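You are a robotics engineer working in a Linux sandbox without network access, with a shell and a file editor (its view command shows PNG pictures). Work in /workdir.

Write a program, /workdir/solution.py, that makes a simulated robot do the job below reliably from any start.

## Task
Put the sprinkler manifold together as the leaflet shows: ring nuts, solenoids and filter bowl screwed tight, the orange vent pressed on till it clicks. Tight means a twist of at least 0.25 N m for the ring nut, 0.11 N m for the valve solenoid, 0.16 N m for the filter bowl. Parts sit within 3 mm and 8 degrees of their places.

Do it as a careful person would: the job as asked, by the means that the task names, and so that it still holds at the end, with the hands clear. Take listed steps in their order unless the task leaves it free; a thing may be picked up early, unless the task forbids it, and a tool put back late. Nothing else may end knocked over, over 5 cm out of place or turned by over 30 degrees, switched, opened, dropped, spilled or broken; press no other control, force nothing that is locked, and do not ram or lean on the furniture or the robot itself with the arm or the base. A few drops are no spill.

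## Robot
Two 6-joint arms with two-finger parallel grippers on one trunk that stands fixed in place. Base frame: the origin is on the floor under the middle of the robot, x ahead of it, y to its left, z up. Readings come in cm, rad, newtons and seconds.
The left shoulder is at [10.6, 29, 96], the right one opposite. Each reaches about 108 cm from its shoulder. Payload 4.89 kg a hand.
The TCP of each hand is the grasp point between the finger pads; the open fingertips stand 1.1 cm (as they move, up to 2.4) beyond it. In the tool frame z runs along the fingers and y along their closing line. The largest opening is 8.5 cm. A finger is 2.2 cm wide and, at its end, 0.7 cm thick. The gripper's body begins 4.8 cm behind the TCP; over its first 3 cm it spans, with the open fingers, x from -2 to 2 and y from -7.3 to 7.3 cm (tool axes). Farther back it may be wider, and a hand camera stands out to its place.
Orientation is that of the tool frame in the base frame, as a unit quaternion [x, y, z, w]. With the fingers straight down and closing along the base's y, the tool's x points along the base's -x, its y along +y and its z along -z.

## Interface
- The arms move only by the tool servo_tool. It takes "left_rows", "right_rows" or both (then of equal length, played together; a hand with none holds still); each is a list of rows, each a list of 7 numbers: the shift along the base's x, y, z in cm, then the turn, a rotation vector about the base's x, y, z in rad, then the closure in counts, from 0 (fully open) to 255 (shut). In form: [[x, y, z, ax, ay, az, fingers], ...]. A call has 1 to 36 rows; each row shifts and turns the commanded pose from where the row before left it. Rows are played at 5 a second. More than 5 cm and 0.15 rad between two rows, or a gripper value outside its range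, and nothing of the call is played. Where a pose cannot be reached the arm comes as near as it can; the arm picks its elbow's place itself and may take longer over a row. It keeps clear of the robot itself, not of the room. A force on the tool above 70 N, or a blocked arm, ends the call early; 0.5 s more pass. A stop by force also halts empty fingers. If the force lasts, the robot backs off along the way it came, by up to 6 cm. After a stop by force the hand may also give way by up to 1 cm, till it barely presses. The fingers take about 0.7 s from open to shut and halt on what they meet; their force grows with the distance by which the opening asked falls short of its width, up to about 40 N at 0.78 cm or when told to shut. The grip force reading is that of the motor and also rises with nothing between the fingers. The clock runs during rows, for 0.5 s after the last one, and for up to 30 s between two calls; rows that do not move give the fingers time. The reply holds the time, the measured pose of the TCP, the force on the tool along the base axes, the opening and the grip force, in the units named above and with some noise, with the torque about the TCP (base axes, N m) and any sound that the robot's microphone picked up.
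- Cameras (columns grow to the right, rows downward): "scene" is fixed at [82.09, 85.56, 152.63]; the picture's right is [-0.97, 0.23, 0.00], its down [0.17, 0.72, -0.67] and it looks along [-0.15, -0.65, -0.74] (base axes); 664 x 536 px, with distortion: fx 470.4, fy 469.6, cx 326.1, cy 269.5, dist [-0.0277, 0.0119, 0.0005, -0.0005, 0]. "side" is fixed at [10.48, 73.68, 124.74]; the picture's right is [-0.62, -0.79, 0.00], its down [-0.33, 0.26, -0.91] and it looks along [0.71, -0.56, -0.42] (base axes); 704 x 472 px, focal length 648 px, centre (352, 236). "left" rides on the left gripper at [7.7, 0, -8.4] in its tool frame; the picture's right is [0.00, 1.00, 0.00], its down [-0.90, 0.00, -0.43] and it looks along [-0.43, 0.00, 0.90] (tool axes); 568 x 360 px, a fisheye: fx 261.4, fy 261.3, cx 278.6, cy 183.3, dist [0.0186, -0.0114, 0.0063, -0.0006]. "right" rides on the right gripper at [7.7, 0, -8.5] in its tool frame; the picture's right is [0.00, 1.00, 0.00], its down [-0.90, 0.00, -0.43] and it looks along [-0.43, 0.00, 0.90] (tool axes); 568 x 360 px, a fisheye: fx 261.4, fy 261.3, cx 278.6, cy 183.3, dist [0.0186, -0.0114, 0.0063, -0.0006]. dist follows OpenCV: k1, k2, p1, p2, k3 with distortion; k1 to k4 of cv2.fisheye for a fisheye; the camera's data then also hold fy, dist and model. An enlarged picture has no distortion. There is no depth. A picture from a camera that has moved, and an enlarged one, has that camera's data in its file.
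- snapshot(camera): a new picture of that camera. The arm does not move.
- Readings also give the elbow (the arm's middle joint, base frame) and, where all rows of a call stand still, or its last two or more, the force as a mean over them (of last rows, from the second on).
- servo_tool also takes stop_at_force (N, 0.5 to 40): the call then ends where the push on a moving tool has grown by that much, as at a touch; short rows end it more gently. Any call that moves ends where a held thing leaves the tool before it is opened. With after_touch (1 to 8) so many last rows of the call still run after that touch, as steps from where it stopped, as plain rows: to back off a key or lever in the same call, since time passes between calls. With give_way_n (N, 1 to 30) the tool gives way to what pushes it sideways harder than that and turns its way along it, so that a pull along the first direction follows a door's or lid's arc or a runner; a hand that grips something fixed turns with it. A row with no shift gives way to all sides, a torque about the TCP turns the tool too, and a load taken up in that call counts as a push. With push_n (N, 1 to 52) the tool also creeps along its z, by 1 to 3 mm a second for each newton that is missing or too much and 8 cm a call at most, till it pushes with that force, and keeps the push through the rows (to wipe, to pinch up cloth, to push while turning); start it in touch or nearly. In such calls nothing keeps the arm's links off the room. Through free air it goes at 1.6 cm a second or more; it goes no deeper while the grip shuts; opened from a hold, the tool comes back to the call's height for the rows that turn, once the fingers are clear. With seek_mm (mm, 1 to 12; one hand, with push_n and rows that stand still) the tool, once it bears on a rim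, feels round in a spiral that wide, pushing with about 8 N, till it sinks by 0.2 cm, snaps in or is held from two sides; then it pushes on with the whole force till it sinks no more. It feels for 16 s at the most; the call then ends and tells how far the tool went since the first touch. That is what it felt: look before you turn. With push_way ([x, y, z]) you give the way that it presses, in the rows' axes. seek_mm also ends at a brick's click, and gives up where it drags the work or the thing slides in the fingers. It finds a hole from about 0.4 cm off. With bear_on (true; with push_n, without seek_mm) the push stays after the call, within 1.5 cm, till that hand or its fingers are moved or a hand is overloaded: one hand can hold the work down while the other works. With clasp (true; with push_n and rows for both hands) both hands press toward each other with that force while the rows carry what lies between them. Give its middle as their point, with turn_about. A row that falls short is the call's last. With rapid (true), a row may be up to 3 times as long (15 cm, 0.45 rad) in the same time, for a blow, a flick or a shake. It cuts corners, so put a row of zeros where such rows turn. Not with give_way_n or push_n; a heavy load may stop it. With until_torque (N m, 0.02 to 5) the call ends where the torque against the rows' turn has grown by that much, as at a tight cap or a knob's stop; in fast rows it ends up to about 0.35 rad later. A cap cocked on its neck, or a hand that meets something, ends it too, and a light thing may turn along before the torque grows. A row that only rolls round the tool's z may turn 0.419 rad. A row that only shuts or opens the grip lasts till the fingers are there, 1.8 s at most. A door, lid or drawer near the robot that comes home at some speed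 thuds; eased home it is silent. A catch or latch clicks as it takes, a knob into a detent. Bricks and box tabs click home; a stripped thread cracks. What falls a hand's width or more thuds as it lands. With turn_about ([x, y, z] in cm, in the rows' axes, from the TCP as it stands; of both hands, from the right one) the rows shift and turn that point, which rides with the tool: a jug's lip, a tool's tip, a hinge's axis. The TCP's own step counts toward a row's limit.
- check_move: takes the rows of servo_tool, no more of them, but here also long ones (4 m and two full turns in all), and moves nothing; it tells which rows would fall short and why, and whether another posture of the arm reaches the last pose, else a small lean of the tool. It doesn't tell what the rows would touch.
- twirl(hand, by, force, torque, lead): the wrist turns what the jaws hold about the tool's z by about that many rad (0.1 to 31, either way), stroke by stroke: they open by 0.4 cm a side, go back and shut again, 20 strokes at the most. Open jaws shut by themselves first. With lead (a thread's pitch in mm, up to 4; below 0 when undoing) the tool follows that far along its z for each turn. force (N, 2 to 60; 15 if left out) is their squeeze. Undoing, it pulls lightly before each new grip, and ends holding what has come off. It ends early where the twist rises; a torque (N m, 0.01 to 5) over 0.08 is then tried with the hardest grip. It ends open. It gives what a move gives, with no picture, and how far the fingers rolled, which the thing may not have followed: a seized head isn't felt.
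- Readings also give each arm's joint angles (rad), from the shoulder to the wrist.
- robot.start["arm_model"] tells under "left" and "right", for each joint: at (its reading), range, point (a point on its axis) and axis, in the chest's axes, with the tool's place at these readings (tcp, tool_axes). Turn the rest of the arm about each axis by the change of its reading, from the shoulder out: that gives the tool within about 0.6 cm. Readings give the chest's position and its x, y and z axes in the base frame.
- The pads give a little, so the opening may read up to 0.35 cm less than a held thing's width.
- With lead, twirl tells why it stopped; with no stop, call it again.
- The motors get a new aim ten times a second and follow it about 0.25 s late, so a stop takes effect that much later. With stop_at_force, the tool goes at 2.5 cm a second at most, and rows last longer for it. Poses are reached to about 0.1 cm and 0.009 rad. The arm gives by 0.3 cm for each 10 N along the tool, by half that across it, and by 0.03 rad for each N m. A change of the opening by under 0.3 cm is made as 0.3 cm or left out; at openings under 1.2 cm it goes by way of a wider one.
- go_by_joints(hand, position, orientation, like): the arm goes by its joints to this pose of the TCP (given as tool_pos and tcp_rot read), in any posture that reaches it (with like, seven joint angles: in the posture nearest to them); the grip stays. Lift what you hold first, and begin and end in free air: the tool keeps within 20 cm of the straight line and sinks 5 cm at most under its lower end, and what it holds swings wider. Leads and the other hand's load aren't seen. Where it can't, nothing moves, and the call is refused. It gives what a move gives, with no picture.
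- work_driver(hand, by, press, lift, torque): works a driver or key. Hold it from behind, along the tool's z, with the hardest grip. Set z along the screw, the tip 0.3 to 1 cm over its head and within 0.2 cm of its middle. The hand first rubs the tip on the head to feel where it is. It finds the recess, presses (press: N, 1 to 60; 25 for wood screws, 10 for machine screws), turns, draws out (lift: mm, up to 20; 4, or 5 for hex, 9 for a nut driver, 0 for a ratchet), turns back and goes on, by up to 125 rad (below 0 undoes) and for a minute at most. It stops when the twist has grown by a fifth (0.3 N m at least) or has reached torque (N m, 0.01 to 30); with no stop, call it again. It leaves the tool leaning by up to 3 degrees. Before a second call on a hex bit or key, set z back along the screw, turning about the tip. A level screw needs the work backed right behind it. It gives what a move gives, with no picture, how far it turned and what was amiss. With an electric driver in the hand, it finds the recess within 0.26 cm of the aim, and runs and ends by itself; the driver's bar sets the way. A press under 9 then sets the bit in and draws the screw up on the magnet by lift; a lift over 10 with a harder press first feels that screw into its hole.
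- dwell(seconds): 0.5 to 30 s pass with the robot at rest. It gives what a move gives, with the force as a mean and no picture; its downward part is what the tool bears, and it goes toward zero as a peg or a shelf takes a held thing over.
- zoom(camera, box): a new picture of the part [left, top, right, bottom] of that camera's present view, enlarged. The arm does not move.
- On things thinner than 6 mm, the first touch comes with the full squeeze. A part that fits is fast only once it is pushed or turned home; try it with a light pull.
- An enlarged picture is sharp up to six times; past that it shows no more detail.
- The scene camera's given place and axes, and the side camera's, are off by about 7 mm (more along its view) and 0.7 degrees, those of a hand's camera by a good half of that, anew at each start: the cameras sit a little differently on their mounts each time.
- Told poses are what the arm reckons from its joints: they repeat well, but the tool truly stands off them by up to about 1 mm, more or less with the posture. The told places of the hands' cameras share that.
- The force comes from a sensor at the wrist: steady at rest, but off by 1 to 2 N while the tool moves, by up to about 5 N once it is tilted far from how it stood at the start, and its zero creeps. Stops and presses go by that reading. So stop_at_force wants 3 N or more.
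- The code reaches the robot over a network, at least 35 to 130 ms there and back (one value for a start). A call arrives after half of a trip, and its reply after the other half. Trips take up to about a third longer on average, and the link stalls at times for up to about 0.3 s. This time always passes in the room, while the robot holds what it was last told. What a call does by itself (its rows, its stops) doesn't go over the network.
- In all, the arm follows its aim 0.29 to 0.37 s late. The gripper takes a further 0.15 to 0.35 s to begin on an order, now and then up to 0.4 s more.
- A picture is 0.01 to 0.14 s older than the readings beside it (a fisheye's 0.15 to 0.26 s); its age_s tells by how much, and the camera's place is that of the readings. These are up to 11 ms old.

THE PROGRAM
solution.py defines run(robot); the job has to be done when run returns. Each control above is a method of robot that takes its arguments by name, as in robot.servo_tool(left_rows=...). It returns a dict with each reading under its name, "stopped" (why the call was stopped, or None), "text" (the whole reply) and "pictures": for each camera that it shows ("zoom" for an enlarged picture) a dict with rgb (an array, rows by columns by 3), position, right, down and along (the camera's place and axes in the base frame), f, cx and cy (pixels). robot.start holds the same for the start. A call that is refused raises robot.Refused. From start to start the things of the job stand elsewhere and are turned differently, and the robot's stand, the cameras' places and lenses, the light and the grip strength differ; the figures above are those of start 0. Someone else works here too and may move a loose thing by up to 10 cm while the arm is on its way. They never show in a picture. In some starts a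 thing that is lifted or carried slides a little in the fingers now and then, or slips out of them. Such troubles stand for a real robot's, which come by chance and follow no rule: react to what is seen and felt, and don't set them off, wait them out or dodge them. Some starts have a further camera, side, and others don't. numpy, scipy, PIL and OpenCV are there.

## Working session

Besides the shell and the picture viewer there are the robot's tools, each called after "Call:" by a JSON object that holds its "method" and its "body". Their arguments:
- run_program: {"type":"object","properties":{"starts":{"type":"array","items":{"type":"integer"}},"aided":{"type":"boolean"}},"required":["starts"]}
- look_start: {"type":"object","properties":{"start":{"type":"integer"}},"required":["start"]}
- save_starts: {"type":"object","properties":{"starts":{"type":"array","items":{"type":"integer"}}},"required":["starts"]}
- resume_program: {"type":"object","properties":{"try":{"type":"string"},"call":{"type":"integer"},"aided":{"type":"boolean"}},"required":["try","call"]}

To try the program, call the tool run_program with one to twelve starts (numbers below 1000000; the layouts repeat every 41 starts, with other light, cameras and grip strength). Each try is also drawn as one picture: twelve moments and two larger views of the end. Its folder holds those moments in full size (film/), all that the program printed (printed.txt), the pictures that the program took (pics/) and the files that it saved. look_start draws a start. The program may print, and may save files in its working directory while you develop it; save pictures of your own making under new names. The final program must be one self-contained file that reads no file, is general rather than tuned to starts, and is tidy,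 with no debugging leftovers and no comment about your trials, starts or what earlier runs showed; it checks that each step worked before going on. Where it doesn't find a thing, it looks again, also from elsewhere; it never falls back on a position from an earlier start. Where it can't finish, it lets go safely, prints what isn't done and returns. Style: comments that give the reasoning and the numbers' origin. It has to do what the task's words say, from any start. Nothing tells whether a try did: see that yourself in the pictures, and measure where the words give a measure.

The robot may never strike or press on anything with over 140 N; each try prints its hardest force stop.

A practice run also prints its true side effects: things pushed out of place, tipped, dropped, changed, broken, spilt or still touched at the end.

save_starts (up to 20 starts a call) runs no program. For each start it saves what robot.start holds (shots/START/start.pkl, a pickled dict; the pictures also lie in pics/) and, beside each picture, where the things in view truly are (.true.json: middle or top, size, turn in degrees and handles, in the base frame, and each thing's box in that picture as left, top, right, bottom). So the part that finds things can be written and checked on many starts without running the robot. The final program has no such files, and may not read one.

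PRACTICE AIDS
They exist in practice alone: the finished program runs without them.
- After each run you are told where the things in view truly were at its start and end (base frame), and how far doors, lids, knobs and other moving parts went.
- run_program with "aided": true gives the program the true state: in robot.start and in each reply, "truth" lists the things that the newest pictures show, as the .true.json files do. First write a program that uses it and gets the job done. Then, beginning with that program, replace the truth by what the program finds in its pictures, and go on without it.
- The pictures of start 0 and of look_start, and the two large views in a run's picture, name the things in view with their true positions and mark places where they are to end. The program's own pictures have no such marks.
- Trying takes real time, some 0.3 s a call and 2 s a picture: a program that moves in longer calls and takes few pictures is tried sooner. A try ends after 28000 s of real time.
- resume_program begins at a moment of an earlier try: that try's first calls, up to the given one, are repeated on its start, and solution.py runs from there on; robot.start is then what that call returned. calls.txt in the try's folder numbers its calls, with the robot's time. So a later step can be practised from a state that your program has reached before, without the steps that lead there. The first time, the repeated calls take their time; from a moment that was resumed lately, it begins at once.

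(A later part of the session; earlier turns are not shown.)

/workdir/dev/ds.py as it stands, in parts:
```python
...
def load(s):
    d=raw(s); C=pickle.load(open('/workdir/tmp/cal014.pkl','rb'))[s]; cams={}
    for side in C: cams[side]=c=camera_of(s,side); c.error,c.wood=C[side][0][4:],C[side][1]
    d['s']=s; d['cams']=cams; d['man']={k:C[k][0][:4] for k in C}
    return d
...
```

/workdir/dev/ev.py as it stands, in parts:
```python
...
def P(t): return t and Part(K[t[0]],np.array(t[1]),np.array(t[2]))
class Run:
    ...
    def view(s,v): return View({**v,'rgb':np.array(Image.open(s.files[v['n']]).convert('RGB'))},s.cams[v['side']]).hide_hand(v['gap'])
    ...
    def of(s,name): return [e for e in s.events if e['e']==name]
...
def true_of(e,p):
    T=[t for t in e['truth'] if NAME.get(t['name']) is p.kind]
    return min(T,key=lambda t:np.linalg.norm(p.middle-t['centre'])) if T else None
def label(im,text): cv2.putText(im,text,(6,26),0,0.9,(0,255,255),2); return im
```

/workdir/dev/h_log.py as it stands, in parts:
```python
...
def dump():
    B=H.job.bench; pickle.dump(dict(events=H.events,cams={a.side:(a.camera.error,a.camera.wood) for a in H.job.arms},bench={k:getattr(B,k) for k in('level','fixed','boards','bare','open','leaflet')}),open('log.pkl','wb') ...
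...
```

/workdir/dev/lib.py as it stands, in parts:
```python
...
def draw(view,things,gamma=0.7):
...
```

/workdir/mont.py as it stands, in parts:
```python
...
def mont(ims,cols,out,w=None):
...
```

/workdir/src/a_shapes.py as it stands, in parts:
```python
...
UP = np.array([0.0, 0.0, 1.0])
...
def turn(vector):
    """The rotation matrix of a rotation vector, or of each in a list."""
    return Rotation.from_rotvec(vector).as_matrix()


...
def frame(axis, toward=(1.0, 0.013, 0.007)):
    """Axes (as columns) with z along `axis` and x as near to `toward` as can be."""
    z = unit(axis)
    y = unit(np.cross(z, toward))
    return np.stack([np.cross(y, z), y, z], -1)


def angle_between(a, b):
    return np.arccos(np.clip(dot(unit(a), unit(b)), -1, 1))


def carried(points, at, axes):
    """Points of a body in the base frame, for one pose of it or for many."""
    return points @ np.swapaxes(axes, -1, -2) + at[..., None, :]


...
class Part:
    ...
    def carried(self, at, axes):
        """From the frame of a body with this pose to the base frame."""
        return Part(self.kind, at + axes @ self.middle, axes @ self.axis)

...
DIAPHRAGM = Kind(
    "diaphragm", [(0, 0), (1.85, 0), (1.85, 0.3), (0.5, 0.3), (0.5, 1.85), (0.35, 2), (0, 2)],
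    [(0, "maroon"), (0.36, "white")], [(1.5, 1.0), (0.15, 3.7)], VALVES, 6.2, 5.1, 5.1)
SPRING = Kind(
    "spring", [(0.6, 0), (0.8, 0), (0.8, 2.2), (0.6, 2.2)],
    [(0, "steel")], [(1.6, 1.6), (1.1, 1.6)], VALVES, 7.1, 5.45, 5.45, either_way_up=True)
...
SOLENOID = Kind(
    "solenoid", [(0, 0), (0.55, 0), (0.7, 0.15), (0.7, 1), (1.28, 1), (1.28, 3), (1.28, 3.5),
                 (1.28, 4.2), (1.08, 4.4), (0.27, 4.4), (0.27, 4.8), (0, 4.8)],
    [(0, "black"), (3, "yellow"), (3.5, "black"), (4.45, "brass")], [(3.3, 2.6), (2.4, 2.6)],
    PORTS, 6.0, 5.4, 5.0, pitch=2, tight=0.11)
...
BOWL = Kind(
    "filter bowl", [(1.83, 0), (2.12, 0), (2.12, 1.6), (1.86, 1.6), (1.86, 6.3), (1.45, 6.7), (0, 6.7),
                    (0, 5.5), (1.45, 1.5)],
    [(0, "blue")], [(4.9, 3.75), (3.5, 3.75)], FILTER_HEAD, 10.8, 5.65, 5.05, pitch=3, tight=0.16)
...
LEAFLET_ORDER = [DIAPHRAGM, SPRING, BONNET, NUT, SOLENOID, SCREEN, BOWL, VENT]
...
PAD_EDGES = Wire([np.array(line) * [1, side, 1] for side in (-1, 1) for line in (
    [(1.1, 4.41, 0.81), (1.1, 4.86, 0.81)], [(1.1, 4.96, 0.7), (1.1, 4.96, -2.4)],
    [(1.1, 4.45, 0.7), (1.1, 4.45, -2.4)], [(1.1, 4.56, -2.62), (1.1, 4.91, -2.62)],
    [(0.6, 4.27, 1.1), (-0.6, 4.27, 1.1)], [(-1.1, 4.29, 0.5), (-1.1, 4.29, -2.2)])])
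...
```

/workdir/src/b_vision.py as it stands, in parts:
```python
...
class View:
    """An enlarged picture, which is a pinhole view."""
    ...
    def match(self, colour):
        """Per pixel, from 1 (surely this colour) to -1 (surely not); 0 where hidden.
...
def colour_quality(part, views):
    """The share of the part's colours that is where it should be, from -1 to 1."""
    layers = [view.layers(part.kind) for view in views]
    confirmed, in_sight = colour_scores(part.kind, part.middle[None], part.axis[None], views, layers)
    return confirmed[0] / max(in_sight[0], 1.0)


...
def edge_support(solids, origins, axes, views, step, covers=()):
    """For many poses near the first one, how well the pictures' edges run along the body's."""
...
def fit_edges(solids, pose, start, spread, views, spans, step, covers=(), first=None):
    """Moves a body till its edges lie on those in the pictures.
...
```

```bash
cd /workdir/dev; cat > t_x.py <<'EOF'
from ev import *
R=Run(15,0); last=None
for e in R.events:
    for t in e['truth']:
        if t['name']=='valve bonnet' and t['centre'][0]>72 and e['call']<300:
            k=(tuple(t['centre']),t.get('yaw')); print(e['call'],e['e'],k) if 1 else 0
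ims=[cv2.imread(f)[130:400,150:420] for f in sorted(glob.glob(R.dir+'/film/0[0-6]*'))]
mont(ims,4,'../tmp/m.png',300)
EOF
python3 t_x.py
```

```text
44 parts ((83.6, 51.7, 76.6), 16.0)
44 fit ((83.6, 51.7, 76.6), 16.0)
44 examine ((83.6, 51.7, 76.6), 16.0)
56 pre ((83.6, 51.7, 76.6), 16.0)
57 load ((83.6, 51.7, 76.6), 16.0)
60 load ((83.6, 51.7, 76.6), 16.0)
65 examine ((83.6, 51.7, 76.6), 16.0)
77 pre ((83.6, 51.7, 76.6), 16.0)
78 load ((83.6, 51.7, 76.6), 16.0)
82 load ((83.6, 51.7, 76.6), 16.0)
87 examine ((83.6, 51.7, 76.6), 16.0)
99 pre ((83.6, 51.7, 76.6), 16.0)
100 load ((83.6, 51.7, 76.6), 16.0)
103 load ((83.6, 51.7, 76.6), 16.0)
108 examine ((83.6, 51.7, 76.6), 16.0)
120 pre ((83.6, 51.7, 76.6), 16.0)
121 load ((83.6, 51.7, 76.6), 16.0)
125 load ((83.6, 51.7, 76.6), 16.0)
131 load ((83.6, 51.7, 76.6), 16.0)
133 load ((83.6, 51.7, 76.6), 16.0)
139 load ((83.6, 51.7, 76.6), 16.0)
145 load ((83.6, 51.7, 76.6), 16.0)
151 load ((83.6, 51.7, 76.6), 16.0)
153 load ((83.6, 51.7, 76.6), 16.0)
158 examine ((83.6, 51.7, 76.6), 16.0)
170 pre ((83.6, 51.7, 76.6), 16.0)
171 load ((83.6, 51.7, 76.6), 16.0)
175 load ((83.6, 51.7, 76.6), 16.0)
177 man ((83.6, 51.7, 76.6), 16.0)
188 man ((83.6, 51.7, 76.6), 16.0)
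181 examine ((83.6, 51.7, 76.6), 16.0)
188 fit ((83.6, 51.7, 76.6), 16.0)
188 examine ((83.6, 51.7, 76.6), 16.0)
199 pre ((83.6, 51.7, 76.6), 16.0)
200 load ((83.6, 51.7, 76.6), 16.0)
204 load ((83.6, 51.7, 76.6), 16.0)
206 man ((83.6, 51.7, 76.6), 16.0)
217 man ((83.6, 51.7, 76.6), 16.0)
210 examine ((83.6, 51.7, 76.6), 16.0)
217 fit ((83.6, 51.7, 76.6), 16.0)
217 examine ((83.6, 51.7, 76.6), 16.0)
228 pre ((83.6, 51.7, 76.6), 16.0)
229 load ((83.6, 51.7, 76.6), 16.0)
236 examine ((83.6, 51.7, 76.6), 16.0)
249 pre ((77.3, 53.3, 76.6), 16.0)
250 load ((77.3, 53.3, 76.6), 16.0)
254 load ((77.3, 53.3, 76.6), 16.0)
280 examine ((77.3, 53.3, 76.6), 16.0)
293 pre ((77.3, 53.3, 76.6), 16.0)
294 load ((77.3, 53.3, 76.6), 16.0)
```

View /workdir/tmp/m.png

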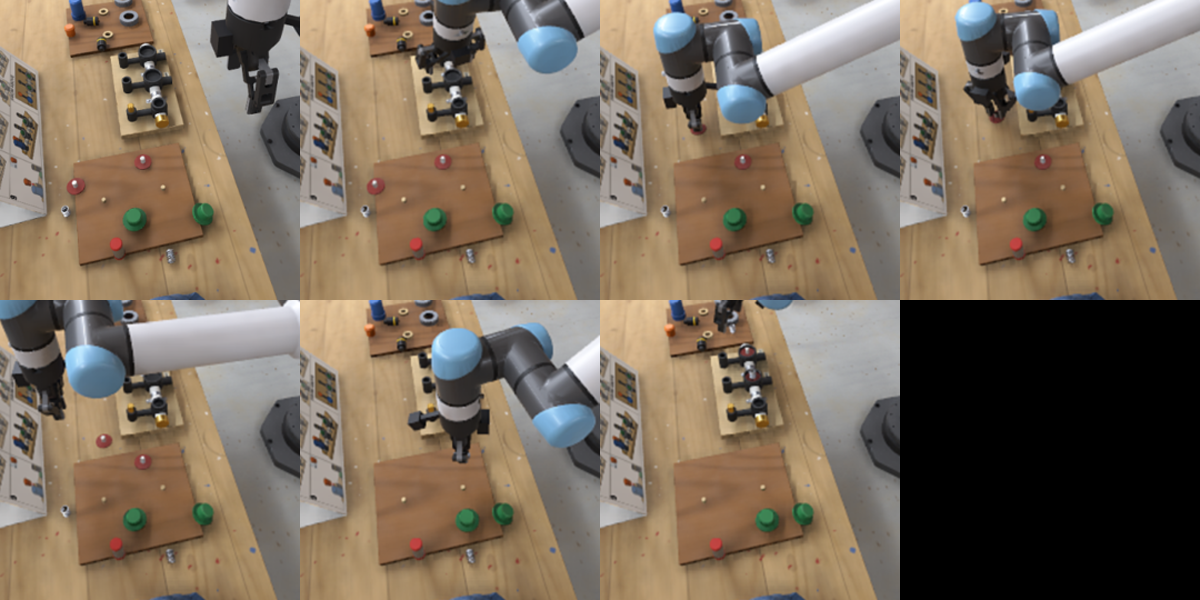

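```bash
cd /workdir && cat >> src/b_vision.py <<'EOF'


def fit_held(part, view, squash):
    """Measures a part that the pads hold, given and returned in the tool frame, and its edges' match.

    They keep it in the plane between them, and `squash` of its width is left if it is of rubber.
    One picture tells little of depth, so a slide is believed only where it fits clearly better.
    """
    def pose(x, view):
        axes = np.diag([1, squash, 1]) @ turn(x[..., 3:] * [0, 1, 0]) @ frame(part.axis)
        return carried((part.middle + x[..., :3]), view.tool_at, view.tool_axes), view.tool_axes @ axes, view.camera.error

    def fitted(start, spread):
        x, edges = fit_edges([part.kind.solid], lambda x, view: (lambda o, a, e: (o[0], a, e))(*pose(x, view)), start, spread, [view], (0.2, 0.15, 0.1, 0.07), 0.1)
        moved = Part(part.kind, part.middle + x[:3], turn([0, x[3], 0]) @ part.axis)
        colours = colour_quality(moved.carried(view.tool_at, view.tool_axes), [view])
        return edges, colours, moved

    results = [fitted(np.zeros(4), (0.04, 0.04, 0.03, 0.015))]
    return results
EOF
cat > dev/t_held.py <<'EOF'
from ev import *
def prep(s):
    f=f'../tmp/held{s}.pkl'
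    R=Run(15,s); ev=R.events; pv=R.of('parts')[0]['views']
    for side in('left','right'):
        cam=R.cams[side]; e0=cam.error.copy(); vs=[View({**v,'rgb':np.array(Image.open(R.files[v['n']]).convert('RGB'))},cam) for v in pv if v['side']==side]
        r=[fit_edges([PAD_EDGES],lambda x,v:(v.tool_at+v.tool_axes@x[:3],v.tool_axes@turn(x[3:]),e0),np.zeros(6),[.3]*3+[.005]*3,vs,(.3,.2,.12,.08,.06),0.1,first=np.r_[o,0,0,0]) for o in .2*np.r_[np.eye(3),-np.eye(3),[[0,0,0]]]]
        cam.tool_error=max(r,key=lambda r:r[1])[0][:3]
    out=[]
    for a,b in zip(ev,ev[1:]):
        if b['e']!='load': continue
        v=b['views'][0]; d=R.cams[v['side']].tool_error
        if a['e']=='pre': held=P(b['before']); held.middle=held.middle-d*[1,0,1]; n=0
        n+=1
        if n>2 or (s,v['n']) in((0,96),): continue
        width=min((w for _,w in held.kind.holds),key=lambda w:abs(w-v['gap'])); t=true_of(b,held.carried(b['at'],b['axes']))
        out.append((v,pk(held),width,t))
    pickle.dump((R.cams,out),open(f,'wb'))
def pk(p): return (p.kind.name,np.array(p.middle),np.array(p.axis))
def cases(s):
    R=Run(15,s); R.cams,out=pickle.load(open(f'../tmp/held{s}.pkl','rb'))
    for v,h,w,t in out: yield v['n'],R.view(v),P(h),min(1,v['gap']/w),t
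def one(s):
    o=[]
    for n,v,h,sq,t in cases(s):
        e,c,p=fit_held(h,v,sq)[0]; o.append((h.kind.name,e,c,*(p.middle-h.middle),np.degrees(angle_between(p.axis,h.axis)),s,n))
    return o
if __name__=='__main__':
    S=(0,1,8,4)
    if not os.path.exists('../tmp/held4.pkl'): Pool(2).map(prep,S)
    O=sum(Pool(2).map(one,S),[])
    for k in LEAFLET_ORDER:
        A=np.array([o[1:] for o in O if o[0]==k.name]); print(k.name,len(A),'e',np.percentile(A[:,0],[0,10,50]),'c',np.percentile(A[:,1],[0,10,50]),'d',A[:,2:5].mean(0),A[:,2:5].std(0),'lean',np.percentile(A[:,5],[50,100]),'worst',A[A[:,0].argmin(),6:])
EOF
cd dev; OMP_NUM_THREADS=1 python3 t_held.py
```

```text
diaphragm 48 e [0.35 0.45 0.77] c [-0.41  0.02  0.23] d [0.01 0.   0.  ] [0.02 0.01 0.01] lean [0.03 0.23] worst [ 8. 29.]
spring 18 e [0.51 0.57 0.64] c [-0.47  0.24  0.44] d [-0. -0. -0.] [0.01 0.   0.  ] lean [0.02 0.06] worst [ 1. 66.]
bonnet 12 e [0.4  0.8  0.88] c [0.49 0.57 0.82] d [-0.01 -0.   -0.01] [0.04 0.01 0.01] lean [0.04 0.6 ] worst [  8. 150.]
ring nut 14 e [0.39 0.6  0.78] c [0.71 0.76 0.84] d [ 0.03 -0.01  0.01] [0.05 0.01 0.02] lean [0.48 0.77] worst [  1. 126.]
solenoid 24 e [0.38 0.49 0.79] c [-0.14  0.04  0.53] d [ 0. -0. -0.] [0.03 0.01 0.01] lean [0.15 0.78] worst [  1. 146.]
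filter screen 8 e [0.61 0.65 0.74] c [0.14 0.23 0.4 ] d [-0. -0. -0.] [0.03 0.   0.01] lean [0.25 0.67] worst [  8. 229.]
filter bowl 12 e [0.48 0.51 0.75] c [0.5  0.52 0.77] d [-0. -0. -0.] [0.03 0.   0.01] lean [0.25 0.79] worst [  8. 243.]
air vent 13 e [0.29 0.65 0.79] c [0.79 0.89 0.92] d [0.03 0.   0.01] [0.03 0.01 0.01] lean [0.4  0.59] worst [  8. 261.]
```

```bash
cd /workdir && python3 - <<'EOF'
p='src/b_vision.py'; s=open(p).read()
a=s.index("def fit_held(")
s=s[:a]+'''def fit_held(part, view, squash):
    """Measures a part that the pads hold; it is given and returned in the tool frame.

    They keep it in the plane between them, and leave `squash` of its width if it is of rubber.
    One picture tells little of depth, so a slide is believed only where it fits clearly better.
    """
    def pose(x, view):
        axes = np.diag([1, squash, 1]) @ turn(x[..., 3:] * [0, 1, 0]) @ frame(part.axis)
        return view.tool_at + (part.middle + x[..., :3]) @ view.tool_axes.T, view.tool_axes @ axes, view.camera.error

    def tried(start):
        x, edges = fit_edges([part.kind.solid], pose, start, (0.15, 0.08, 0.06, 0.02), [view],
                             (0.25, 0.18, 0.12, 0.08), 0.1)
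        return edges, x

    slides = np.array([(0, 0, 0, 0), *itertools.product(np.arange(-8, 9) * 0.12, [0], np.arange(-6, 13) * 0.12,
                                                        np.arange(-7, 8) * 0.08)])
    support = edge_support([part.kind.solid], *pose(slides, view)[:2], [view], 0.1)
    res = [tried(slides[0]), tried(slides[support.argmax()])]
    return [(e, x, Part(part.kind, part.middle + x[:3], turn([0, x[3], 0]) @ part.axis)) for e, x in res], support[0], support.max()
'''
open(p,'w').write(s)
s=open('dev/t_held.py').read()
a=s.index("def one(s):")
s=s[:a]+'''def one(s):
    o=[]
    for n,v,h,sq,t in cases(s):
        r,s0,s1=fit_held(h,v,sq); cq=[colour_quality(p.carried(v.tool_at,v.tool_axes),[v]) for _,_,p in r]
        o.append((h.kind.name,[r[0][0],r[1][0],*cq,s0/s1,*r[0][1],*r[1][1],s,n],label(draw(v,[r[0][2].carried(v.tool_at,v.tool_axes)]),f'{s} {n} e{r[0][0]:.2f}')))
    return o
if __name__=='__main__':
    S=(0,1,8,4)
    O=sum(Pool(2).map(one,S),[]); ims=[]
    for k in LEAFLET_ORDER:
        o=[o for o in O if o[0]==k.name]; A=np.array([x[1] for x in o]); print(k.name,len(A),'e',np.percentile(A[:,0],[0,10,50]),'d',A[:,5:9].mean(0),A[:,5:9].std(0),'grid sd',A[:,9:13].std(0))
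        for a in A[A[:,1]>A[:,0]+.08]: print('    ',a)
        ims+=[o[i][2] for i in np.argsort(A[:,0])[:2 if k in(DIAPHRAGM,SPRING,SOLENOID,BOWL) else 1]]
    mont(ims,4,'../tmp/m.png',400)
'''
open('dev/t_held.py','w').write(s)
EOF
cd dev; OMP_NUM_THREADS=1 python3 t_held.py
```

```text
diaphragm 48 e [0.56 0.64 0.78] d [ 0.03  0.   -0.    0.  ] [0.07 0.01 0.01 0.  ] grid sd [0.13 0.01 0.13 0.02]
     [ 0.7   0.79  0.22  0.22  0.98  0.05  0.01 -0.    0.    0.12  0.01 -0.13 -0.    0.   29.  ]
     [ 0.62  0.86 -0.29 -0.15  0.33 -0.1  -0.01 -0.01  0.   -0.2  -0.02 -0.12 -0.    0.   35.  ]
     [ 0.71  0.85 -0.4  -0.27  0.47 -0.11 -0.01 -0.01  0.   -0.13 -0.01 -0.24 -0.    0.   36.  ]
     [ 0.84  0.92  0.32  0.18  0.73  0.12  0.    0.    0.    0.26 -0.   -0.23  0.    1.   23.  ]
     [ 0.62  0.7   0.36  0.12  0.86  0.08  0.01 -0.    0.    0.28  0.   -0.35  0.    1.   44.  ]
     [ 0.66  0.75  0.38  0.24  0.84  0.07  0.02 -0.    0.    0.27  0.01 -0.35  0.    1.   45.  ]
     [ 0.67  0.77  0.36  0.22  0.58  0.15  0.02  0.01  0.    0.48 -0.02 -0.6  -0.08  1.   50.  ]
     [ 0.74  0.85  0.05  0.02  0.98  0.02 -0.01 -0.    0.    0.14 -0.02 -0.24 -0.    1.   56.  ]
     [ 0.64  0.74  0.35  0.28  0.96  0.   -0.01 -0.   -0.    0.11 -0.03 -0.25  0.08  1.   57.  ]
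     [ 0.79  0.9   0.2   0.24  0.96 -0.03  0.01 -0.01  0.    0.04 -0.02 -0.12  0.    8.   63.  ]
     [ 0.75  0.84  0.11  0.16  0.85 -0.09  0.   -0.02  0.   -0.11  0.01 -0.01  0.    8.   69.  ]
     [ 0.62  0.84  0.17  0.23  0.97  0.01 -0.02 -0.    0.    0.15 -0.   -0.24  0.    8.   75.  ]
     [ 0.56  0.76 -0.03  0.24  0.64  0.    0.01 -0.   -0.   -0.    0.   -0.24 -0.    8.   94.  ]
     [ 0.69  0.78  0.32  0.26  0.96  0.04  0.    0.    0.    0.12 -0.03 -0.12  0.    4.   24.  ]
     [ 0.79  0.89  0.25  0.24  0.95  0.05 -0.01 -0.01  0.    0.12 -0.   -0.12  0.    4.   34.  ]
spring 18 e [0.58 0.59 0.64] d [-0.02 -0.01 -0.    0.  ] [0.04 0.01 0.   0.  ] grid sd [0.21 0.02 0.35 0.24]
     [ 0.58  0.72  0.32  0.16  0.69 -0.01  0.   -0.   -0.   -0.94 -0.    1.32 -0.32  0.   73.  ]
     [ 0.68  0.87  0.21  0.31  0.82 -0.02 -0.   -0.   -0.   -0.35 -0.    0.36  0.08  0.   78.  ]
     [ 0.59  0.83 -0.43 -0.34  0.79 -0.03 -0.   -0.   -0.   -0.92 -0.01  1.09  0.08  0.   79.  ]
     [ 0.62  0.74  0.59  0.68  0.8   0.04 -0.01  0.   -0.   -0.5  -0.01  0.48 -0.16  0.   95.  ]
     [ 0.64  0.82  0.81  0.76  0.72 -0.06 -0.02 -0.    0.   -0.5   0.02  0.6  -0.16  1.   66.  ]
     [ 0.58  0.75  0.64  0.58  0.83 -0.02 -0.01 -0.    0.   -0.49  0.01  0.48 -0.16  1.   76.  ]
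     [  0.59   0.78   0.37   0.37   0.72   0.01  -0.01   0.     0.    -0.96   0.04   1.44  -0.16   8.   119.  ]
     [  0.62   0.79   0.36   0.31   0.74  -0.07   0.    -0.01   0.    -0.72  -0.     1.32  -0.32   8.   129.  ]
     [  0.6    0.82   0.57   0.39   0.78  -0.07   0.    -0.01   0.    -0.9    0.01   1.45  -0.08   8.   130.  ]
     [ 0.61  0.84  0.4   0.25  0.77 -0.   -0.    0.    0.   -0.65  0.01  1.45 -0.16  4.   43.  ]
bonnet 12 e [0.81 0.81 0.88] d [-0.02 -0.01 -0.02 -0.  ] [0.05 0.   0.03 0.  ] grid sd [0.06 0.01 0.09 0.03]
ring nut 14 e [0.65 0.71 0.83] d [ 0.06 -0.01 -0.01 -0.01] [0.08 0.01 0.02 0.  ] grid sd [0.12 0.01 0.1  0.03]
solenoid 24 e [0.7  0.73 0.83] d [ 0.02 -0.   -0.   -0.  ] [0.07 0.01 0.01 0.  ] grid sd [0.29 0.01 0.14 0.16]
filter screen 8 e [0.67 0.67 0.78] d [-0.02  0.02  0.    0.  ] [0.05 0.02 0.02 0.  ] grid sd [0.2  0.02 0.38 0.13]
     [  0.73   0.82   0.46   0.44   0.83  -0.09   0.01  -0.02   0.01  -0.02   0.    -0.13   0.     8.   230.  ]
filter bowl 12 e [0.47 0.54 0.79] d [ 0.01 -0.   -0.02  0.  ] [0.04 0.01 0.02 0.01] grid sd [0.1  0.01 0.12 0.02]
     [  0.83   0.92   0.9    0.88   0.99   0.07  -0.    -0.03   0.     0.12  -0.    -0.09   0.     0.   223.  ]
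     [  0.52   0.62   0.73   0.72   0.86   0.06  -0.01   0.02   0.    -0.07   0.01   0.29  -0.06   8.   242.  ]
     [  0.47   0.77   0.51   0.53   0.84   0.06  -0.     0.01  -0.     0.18  -0.01   0.01  -0.02   8.   243.  ]
air vent 13 e [0.75 0.77 0.93] d [ 0.05 -0.    0.   -0.  ] [0.06 0.01 0.02 0.  ] grid sd [0.05 0.01 0.11 0.  ]
     [  0.85   0.95   0.96   0.94   0.96   0.05   0.    -0.02  -0.01   0.13   0.    -0.13  -0.     0.   244.  ]
     [  0.76   0.88   0.9    0.87   0.98   0.04   0.02  -0.01  -0.     0.14   0.    -0.13  -0.     0.   245.  ]
     [  0.81   0.96   0.98   0.98   0.76  -0.07   0.    -0.03  -0.     0.01  -0.    -0.13  -0.     8.   272.  ]
     [  0.84   0.96   0.95   0.93   0.75  -0.06   0.    -0.03  -0.     0.01  -0.    -0.12  -0.     8.   273.  ]
```

View /workdir/tmp/m.png

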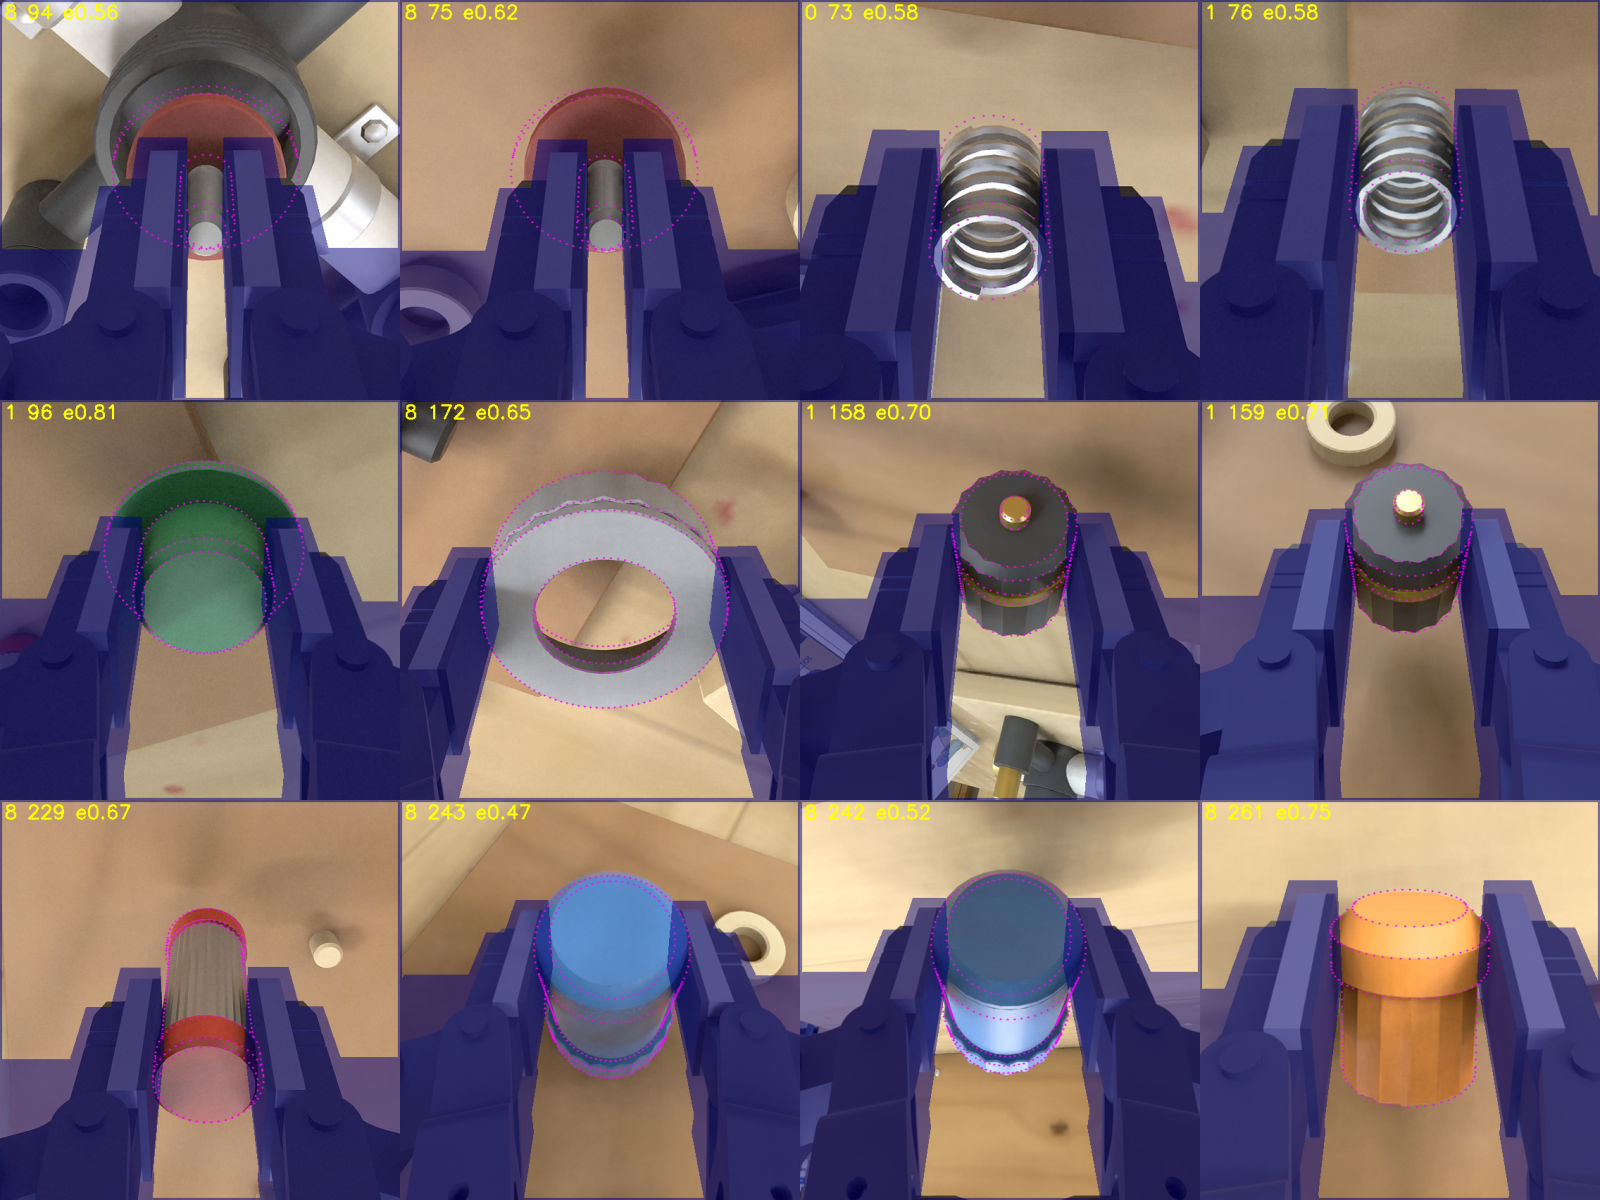

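```bash
cd /workdir && python3 - <<'EOF'
p='src/b_vision.py'; s=open(p).read()
a=s.index("def fit_held(")
s=s[:a]+'''def fit_held(part, view, squash):
    """Measures a part that the pads hold; it is given and returned in the tool frame.

    They keep it in the plane between them, and leave `squash` of its width if it is of rubber.
    One picture tells little of depth, so a slide is sought only along the fingers and as a lean,
    and is believed only where it fits clearly better.
    """
    def pose(x, view):
        axes = np.diag([1, squash, 1]) @ turn(x[..., 3:] * [0, 1, 0]) @ frame(part.axis)
        return view.tool_at + (part.middle + x[..., :3]) @ view.tool_axes.T, view.tool_axes @ axes, view.camera.error

    slides = np.array([(0, 0, 0, 0), *itertools.product((0, -0.1, 0.1), [0], np.arange(-10, 20) * 0.08,
                                                        np.arange(-10, 11) * 0.06)])
    doubts = np.abs(slides) @ [0.3, 0, 0.08, 0.4]
    support = edge_support([part.kind.solid], *pose(slides, view)[:2], [view], 0.1)
    best, best_match = None, -np.inf
    for i in {0, np.argmax(support / support.max() - doubts)}:
        x, edges = fit_edges([part.kind.solid], pose, slides[i], (0.15, 0.08, 0.06, 0.025), [view],
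                             (0.25, 0.18, 0.12, 0.08), 0.1)
        match = edges - doubts[i] - 0.1 * bool(i)
        if match > best_match:
            best, best_match = Part(part.kind, part.middle + x[:3], turn([0, x[3], 0]) @ part.axis), match
    return best, best_match
'''
open(p,'w').write(s)
s=open('dev/t_held.py').read()
a=s.index("def one(s):")
s=s[:a]+'''def one(s):
    o=[]; rnd=np.random.default_rng(s)
    for n,v,h,sq,t in cases(s):
        p,m=fit_held(h,v,sq); dz=rnd.uniform(.2,1.1); a=rnd.uniform(-.35,.35)*(rnd.random()<.5)
        g=Part(h.kind,p.middle-dz*UP,turn([0,a,0])@p.axis); q,m2=fit_held(g,v,sq)
        o.append((h.kind.name,[m,*(p.middle-h.middle),angle_between(p.axis,h.axis),m2,*(q.middle-p.middle),angle_between(q.axis,p.axis),dz,a,s,n]))
    return o
if __name__=='__main__':
    O=sum(Pool(2).map(one,(0,1,8,4)),[])
    for k in LEAFLET_ORDER:
        A=np.array([o[1] for o in O if o[0]==k.name]); bad=(np.abs(A[:,6])>.15)|(np.abs(A[:,8])>.22)|(A[:,9]>.1)
        print(k.name,len(A),'m',np.percentile(A[:,0],[0,50]),'still: sd',A[:,1:5].std(0),'max',abs(A[:,1:5]).max(0),'slid: m',np.percentile(A[:,5],[0,50]),'med',np.median(abs(A[:,6:10]),0),'bad',bad.sum())
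        for a in A[bad][:3]: print('     ',a[5:])
'''
open('dev/t_held.py','w').write(s)
EOF
cd dev; time OMP_NUM_THREADS=1 python3 t_held.py
```

```text
diaphragm 48 m [0.63 0.79] still: sd [0.07 0.01 0.07 0.  ] max [0.15 0.04 0.32 0.01] slid: m [0.51 0.67] med [0.05 0.01 0.09 0.01] bad 19
      [ 0.85  0.23 -0.01 -0.45  0.06  0.47 -0.05  0.   41.  ]
      [ 0.9   0.14 -0.01 -0.3   0.    0.31  0.    0.   42.  ]
      [ 0.6   0.05 -0.02 -0.66  0.32  0.66  0.32  1.   23.  ]
spring 18 m [0.58 0.69] still: sd [0.06 0.01 0.05 0.04] max [0.14 0.02 0.16 0.12] slid: m [0.51 0.67] med [0.02 0.   0.27 0.08] bad 15
      [ 0.53 -0.03  0.   -0.64  0.    0.64  0.    0.   73.  ]
      [ 0.6   0.01  0.03 -0.27  0.    0.28  0.    0.   89.  ]
      [ 0.77  0.05 -0.   -0.41  0.27  0.42  0.26  0.   90.  ]
bonnet 12 m [0.8  0.88] still: sd [0.05 0.   0.03 0.  ] max [0.08 0.01 0.06 0.01] slid: m [0.42 0.72] med [0.02 0.   0.03 0.  ] bad 3
      [  0.42   0.01  -0.     0.03   0.19   0.6    0.32   0.   133.  ]
      [ 0.75  0.14 -0.   -0.31  0.02  0.33  0.    1.   96.  ]
      [  0.54   0.06   0.03  -0.6    0.24   0.6   -0.24   8.   150.  ]
ring nut 14 m [0.64 0.83] still: sd [0.08 0.01 0.02 0.01] max [0.15 0.03 0.04 0.02] slid: m [0.47 0.62] med [0.01 0.   0.02 0.  ] bad 0
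solenoid 24 m [0.68 0.84] still: sd [0.07 0.01 0.01 0.  ] max [0.14 0.03 0.03 0.01] slid: m [0.39 0.63] med [0.02 0.   0.04 0.  ] bad 2
      [  0.39   0.05  -0.02   0.59   0.18   0.92   0.3    0.   188.  ]
      [  0.63   0.08  -0.01  -0.35   0.08   0.35  -0.09   1.   159.  ]
filter screen 8 m [0.67 0.78] still: sd [0.05 0.02 0.02 0.  ] max [0.09 0.05 0.06 0.01] slid: m [0.49 0.59] med [0.02 0.03 0.11 0.04] bad 3
      [  0.58  -0.     0.06  -0.3    0.09   0.3    0.09   1.   180.  ]
      [  0.61   0.12   0.04  -0.85   0.13   0.85   0.11   1.   181.  ]
      [  0.49   0.02  -0.02  -0.26   0.33   0.26  -0.33   8.   230.  ]
filter bowl 12 m [0.68 0.79] still: sd [0.04 0.01 0.08 0.02] max [0.07 0.02 0.17 0.05] slid: m [0.49 0.64] med [0.02 0.   0.02 0.  ] bad 0
air vent 13 m [0.76 0.93] still: sd [0.05 0.01 0.05 0.  ] max [0.11 0.03 0.16 0.01] slid: m [0.57 0.72] med [0.01 0.   0.03 0.  ] bad 0
real	0m21.486s
user	0m31.247s
sys	0m0.527s
```

```bash
cd /workdir/dev; cat > t_x.py <<'EOF'
from t_held import *
def one(s):
    o=[]
    for n,v,h,sq,t in cases(s):
        if h.kind not in(DIAPHRAGM,SPRING): continue
        def pose(x,view): return view.tool_at+view.tool_axes@(h.middle+x[:3]),view.tool_axes@np.diag(x[3:6])@frame(h.axis),view.camera.error
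        x,q=max([fit_edges([h.kind.solid],pose,[0,0,0,1,sq,1],[.05,.05,.05,.1,.1,.1],[v],(.25,.18,.12,.08),.1,first=np.r_[dx,0,0,k,sq,k2]) for dx in(-.1,0,.1) for k in(.95,1.05) for k2 in(.92,1.05)],key=lambda r:r[1])
        o.append((h.kind.name,[q,*x,sq],draw(v,[([h.kind.solid],*pose(x,v)[:2])])))
    return o
O=sum(Pool(2).map(one,(0,1,8,4)),[]); ims=[]
for k in(DIAPHRAGM,SPRING):
    A=np.array([o[1] for o in O if o[0]==k.name]); print(k.name,np.median(A,0),A.std(0)); ims+=[o[2][60:420,104:464] for o in O if o[0]==k.name][::7 if k is DIAPHRAGM else 5][:4]
mont(ims,4,'../tmp/m.png',400)
EOF
OMP_NUM_THREADS=1 python3 t_x.py
```

```text
diaphragm [ 0.88 -0.   -0.01 -0.    1.01  0.86  1.    0.84] [0.05 0.02 0.01 0.02 0.04 0.01 0.03 0.01]
spring [ 0.85 -0.   -0.    0.    0.95  0.99  0.96  0.99] [0.07 0.02 0.01 0.01 0.03 0.01 0.04 0.01]
```

View /workdir/tmp/m.png

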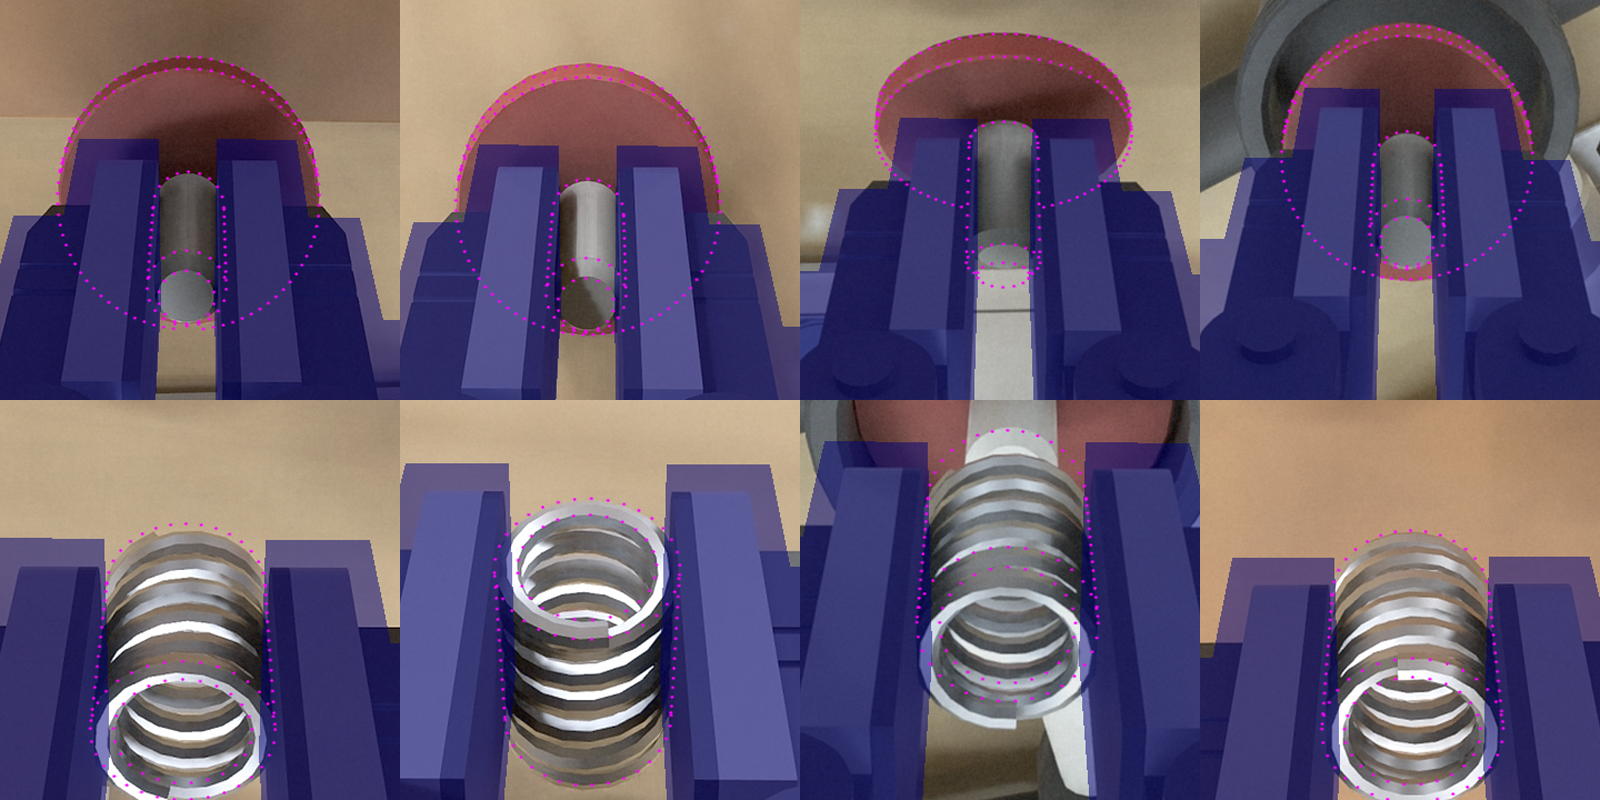

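```bash
cd /workdir && python3 - <<'EOF'
p='src/b_vision.py'; s=open(p).read()
a=s.index("    slides = np.array([(0, 0, 0, 0), *itertools.product((0, -0.1")
s=s[:a]+'''    def doubt(x):
        return 5 * x[..., 0] ** 2 + 0.08 * np.abs(x[..., 2]) + np.abs(x[..., 3]) * 4 / part.kind.size ** 3

    slides = np.array([(0, 0, 0, 0), *itertools.product((0, -0.1, 0.1), [0], np.arange(-10, 20) * 0.08,
                                                        np.arange(-10, 11) * 0.06)])
    support = edge_support([part.kind.solid], *pose(slides, view)[:2], [view], 0.1)
    scores = support / support.max() - doubt(slides)
    results = []
    for start in slides[[0, scores.argmax(), np.where(slides[:, 3], -1, scores).argmax()]]:
        x, edges = fit_edges([part.kind.solid], pose, start, (0.08, 0.08, 0.06, 0.025), [view],
                             (0.25, 0.18, 0.12, 0.08), 0.1)
        moved = Part(part.kind, part.middle + x[:3], turn([0, x[3], 0]) @ part.axis)
        results.append((moved, edges - doubt(x) - 0.07 * start.any()))
    return max(results, key=lambda result: result[1])
'''
open(p,'w').write(s)
EOF
cd dev; time OMP_NUM_THREADS=1 python3 t_held.py
```

```text
diaphragm 48 m [0.56 0.77] still: sd [0.06 0.02 0.08 0.  ] max [0.13 0.06 0.32 0.01] slid: m [0.48 0.66] med [0.02 0.01 0.03 0.01] bad 7
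      [ 0.59  0.03 -0.02  0.01  0.22  1.04  0.22  0.   30.  ]
      [ 0.58  0.03  0.01  0.07  0.31  0.66  0.32  1.   23.  ]
      [ 0.54  0.01 -0.   -0.01  0.2   0.5   0.2   1.   44.  ]
spring 18 m [0.54 0.66] still: sd [0.04 0.01 0.11 0.01] max [0.14 0.03 0.48 0.06] slid: m [0.47 0.67] med [0.01 0.   0.19 0.02] bad 12
      [ 0.48 -0.01 -0.   -0.64  0.    0.64  0.    0.   73.  ]
      [ 0.58 -0.02  0.   -1.01  0.    1.   -0.    0.   84.  ]
      [ 0.78  0.03  0.   -0.4   0.26  0.42  0.26  0.   90.  ]
bonnet 12 m [0.79 0.87] still: sd [0.04 0.   0.04 0.  ] max [0.07 0.01 0.07 0.01] slid: m [0.51 0.77] med [0.01 0.   0.03 0.  ] bad 1
      [  0.51   0.04   0.03  -0.59   0.24   0.6   -0.24   8.   150.  ]
ring nut 14 m [0.65 0.77] still: sd [0.05 0.01 0.06 0.  ] max [0.12 0.03 0.17 0.01] slid: m [0.59 0.67] med [0.01 0.   0.01 0.  ] bad 0
solenoid 24 m [0.64 0.82] still: sd [0.05 0.01 0.06 0.  ] max [0.11 0.03 0.18 0.02] slid: m [0.43 0.7 ] med [0.01 0.   0.01 0.  ] bad 2
      [  0.43   0.07  -0.02   0.58   0.18   0.92   0.3    0.   188.  ]
      [  0.5    0.05  -0.    -0.33   0.09   0.35  -0.09   1.   159.  ]
filter screen 8 m [0.65 0.78] still: sd [0.05 0.02 0.03 0.  ] max [0.07 0.05 0.07 0.01] slid: m [0.49 0.65] med [0.01 0.01 0.03 0.  ] bad 0
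filter bowl 12 m [0.71 0.79] still: sd [0.03 0.01 0.08 0.02] max [0.06 0.02 0.18 0.05] slid: m [0.57 0.69] med [0.01 0.   0.02 0.  ] bad 0
air vent 13 m [0.72 0.88] still: sd [0.03 0.01 0.06 0.  ] max [0.08 0.03 0.17 0.01] slid: m [0.59 0.75] med [0.01 0.   0.02 0.  ] bad 0
real	0m27.070s
user	0m39.867s
sys	0m0.448s
```

```bash
cd /workdir; for s in 0 1 8; do awk '/=====/{k=$NF} /lowered/{for(i=1;i<=NF;i++) if($i=="low"){l=$(i+1);r=$(i+3)}; if(l>4.5){printf "\n%s %.2f", k, l-r}} /seek_mm/{match($0,/touch: \[[^]]*\]/); printf " seek %s %s", substr($0,RSTART+7,RLENGTH-7), ($0 ~ /it sank/ ? "sank":"none")} /examine.*seat/{match($0,/seat \[[^]]*\]/); e=$0; sub(/.*tilt/,"t",e); sub(/ err.*/,"",e); printf " | %s %s", substr($0,RSTART+5,RLENGTH-5), e}' runs/015_start$s/log.txt; done | sort -s -k1,1 | cut -c1-210 | sed 's/  */ /g; s/0\././g'; grep -A1 "twirl" runs/015_start8/log.txt | head -8 | cut -c1-330
```

```text
bonnet .24 seek [-.35, .07, -.12] none | [-.23 .06 .11] t 0 e.82 c.97
bonnet 2.13 seek [-.15, -.15, -1.07] sank | [ .04 -.12 .09] t 0 e.91 c.98
bonnet .11 | [ . -.04 .1 ] t 0 e.89 c.99
bonnet .11 | [ .03 -.02 .09] t 0 e.86 c.99
bonnet 1.55 seek [-.09, -.13, -1.46] sank | [-.03 -.07 .07] t 0 e.87 c.99
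bonnet .07 | [.03 .05 .08] t 0 e.90 c.98
bowl -.03 | [.01 .02 .58] t 0 e.84 c.85 | [-. .03 .01] t 0 e.76 c.84 | [ .01 .02 -.01] t 0 e.82 c.85
bowl -.01 | [-. -. .61] t 0 e.84 c.88 | [ .01 -.01 -. ] t 0 e.82 c.86 | [ .03 -.01 . ] t 0 e.84 c.88
bowl -.05 | [ .02 -.02 .58] t 0 e.87 c.86 | [ .01 -.01 .01] t 0 e.85 c.83
diaphragm .19 | [.02 .02 .17] t 1 e.90 c.81
diaphragm .01 | [-.05 -.06 .12] t 1 e.79 c.76
diaphragm .04 | [-.02 -.06 .15] t 1 e.91 c.79
diaphragm .16 | [-.02 -.05 .18] t 1 e.91 c.79
diaphragm .52 seek [-.34, .21, -.09] sank
diaphragm .39 seek [.38, .25, -.02] none
diaphragm .36 seek [.06, -.36, -.04] none
diaphragm .36 seek [-.17, .21, -.08] none | [.01 .06 .09] t 1 e.93 c.78
diaphragm .14 | [-.04 -.05 .14] t 1 e.95 c.79
nut -.13 | [-.02 .04 .55] t 1 e.81 c.73 | [ . .01 -.08] t 1 e.79 c.63
nut -.15 | [ . -.01 .58] t 1 e.78 c.74 | [ .03 -.06 -.09] t 1 e.82 c.66
nut -.04 | [-.01 . .59] t 1 e.84 c.76 | [-. .03 -.06] t 0 e.82 c.66
nut 1.10 seek [-.1, .36, -1.22] sank | [-.11 .38 .56] t 1 e.81 c.77
nut .85 seek [-.04, .07, -.94] sank | [-.07 .15 .6 ] t 1 e.82 c.76 | [ .01 .01 -.07] t 0 e.77 c.66
nut -.16 | [-.02 . .63] t 1 e.78 c.74 | [-.01 -.01 -. ] t 1 e.81 c.64
nut -.02 | [-. -.01 .56] t 1 e.81 c.74 | [-.01 -.01 -.04] t 0 e.84 c.61
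screen -.03 | [-.06 .04 .03] t 0 e.93 c.46
screen .07 | [-.03 .03 .03] t 0 e.87 c.45
screen .00 | [-.07 -.01 .02] t 0 e.83 c.41
solenoid .00 | [-.02 .02 .41] t 1 e.84 c.60 | [-.02 .01 .06] t 0 e.84 c.56
solenoid .03 | [-.02 .01 .41] t 1 e.88 c.57 | [-.01 -.01 .02] t 0 e.87 c.54
solenoid .40 seek [-.32, .08, -.01] none | [-.17 .03 .45] t 0 e.83 c.55 | [-.01 .01 .06] t 0 e.83 c.58
solenoid .06 | [-.01 -.01 .38] t 0 e.84 c.61 | [-.01 . -.01] t 0 e.79 c.57 | [-.01 -.01 -.01] t 0 e.80 c.59
solenoid .01 | [-.01 . .41] t 1 e.85 c.55 | [-.01 -.01 .01] t 0 e.82 c.54
solenoid .00 | [-.02 .01 .4 ] t 1 e.86 c.53 | [-.01 -.01 -.02] t 0 e.86 c.58
spring .91 seek [.31, -.15, -1.16] sank | [-.03 .02 .02] t 0 e.77 c.76
spring .00 | [-.11 -.06 .02] t 0 e.77 c.76
spring .97 seek [.49, .03, -1.45] sank | [ .06 -.03 -.03] t 1 e.77 c.76
spring 1.47 seek [-.13, -.17, -.3] sank | [-.02 -.14 . ] t 0 e.78 c.75
spring -.06 | [-.02 -.07 -.1 ] t 2 e.79 c.76
spring 1.18 seek [.3, .14, .02] sank | [ .14 .06 -.01] t 0 e.81 c.73
vent .21 | [ .03 -.04 .2 ] t 2 e.62 c.96 | [ .02 -.02 .09] t 2 e.58 c.97
vent 1.80 seek [.02, .06, -1.51] sank | [ .01 -.04 .18] t 2 e.67 c.98 | [-.02 -. .1 ] t 2 e.65 c.98
vent .18 | [-.02 .04 .22] t 2 e.69 c.96 | [-.03 . .09] t 2 e.67 c.78
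  1040 c537   ~ twirl {'by': 15, 'force': 15, 'torque': 0.2, 'lead': 3} the twist at the wrist rose to the torque asked for ['fingers rolled: 12.566', 'strokes: 7'] [80.2  19.83 81.46] F [-0.2 -0.6 -0.6] Mz -0.02 gap 7.03
  1057 c543   ~ servo {'push_n': 15, 'until_torque': 0.45} the torque grew by the amount asked; the commanded pose is n [] [80.28 19.88 81.04] F [-1.6  1.1  1.7] Mz -0.39 gap 5.63
--
  1199 c587   ~ twirl {'by': 15, 'force': 15, 'torque': 0.2, 'lead': 3} the twist at the wrist rose to the torque asked for ['fingers rolled: 12.566', 'strokes: 7'] [71.32 22.59 81.42] F [-0.5  0.1  0.2] Mz -0.03 gap 7.03
  1216 c595   ~ servo {'push_n': 15, 'until_torque': 0.45} the torque grew by the amount asked; the commanded pose is n [] [71.55 22.52 81.12] F [-1.6  0.9  2.1] Mz -0.01 gap 5.6
--
  1407 c664   ~ twirl {'by': 15, 'force': 15, 'torque': 0.08800000000000001, 'lead': 2} the twist at the wrist rose to the torque asked for ['fingers rolled: 12.078', 'strokes: 7'] [77.99 13.59 83.81] F [-0.3 -0.4 -0.2] Mz -0.03 gap 3.85
  1427 c672   ~ servo {'push_n': 15, 'until_torque': 0.198} None [] [78.02 13.49 83.46] F [-2.1 -1.  14.4] Mz 0.21 gap 2.55
```

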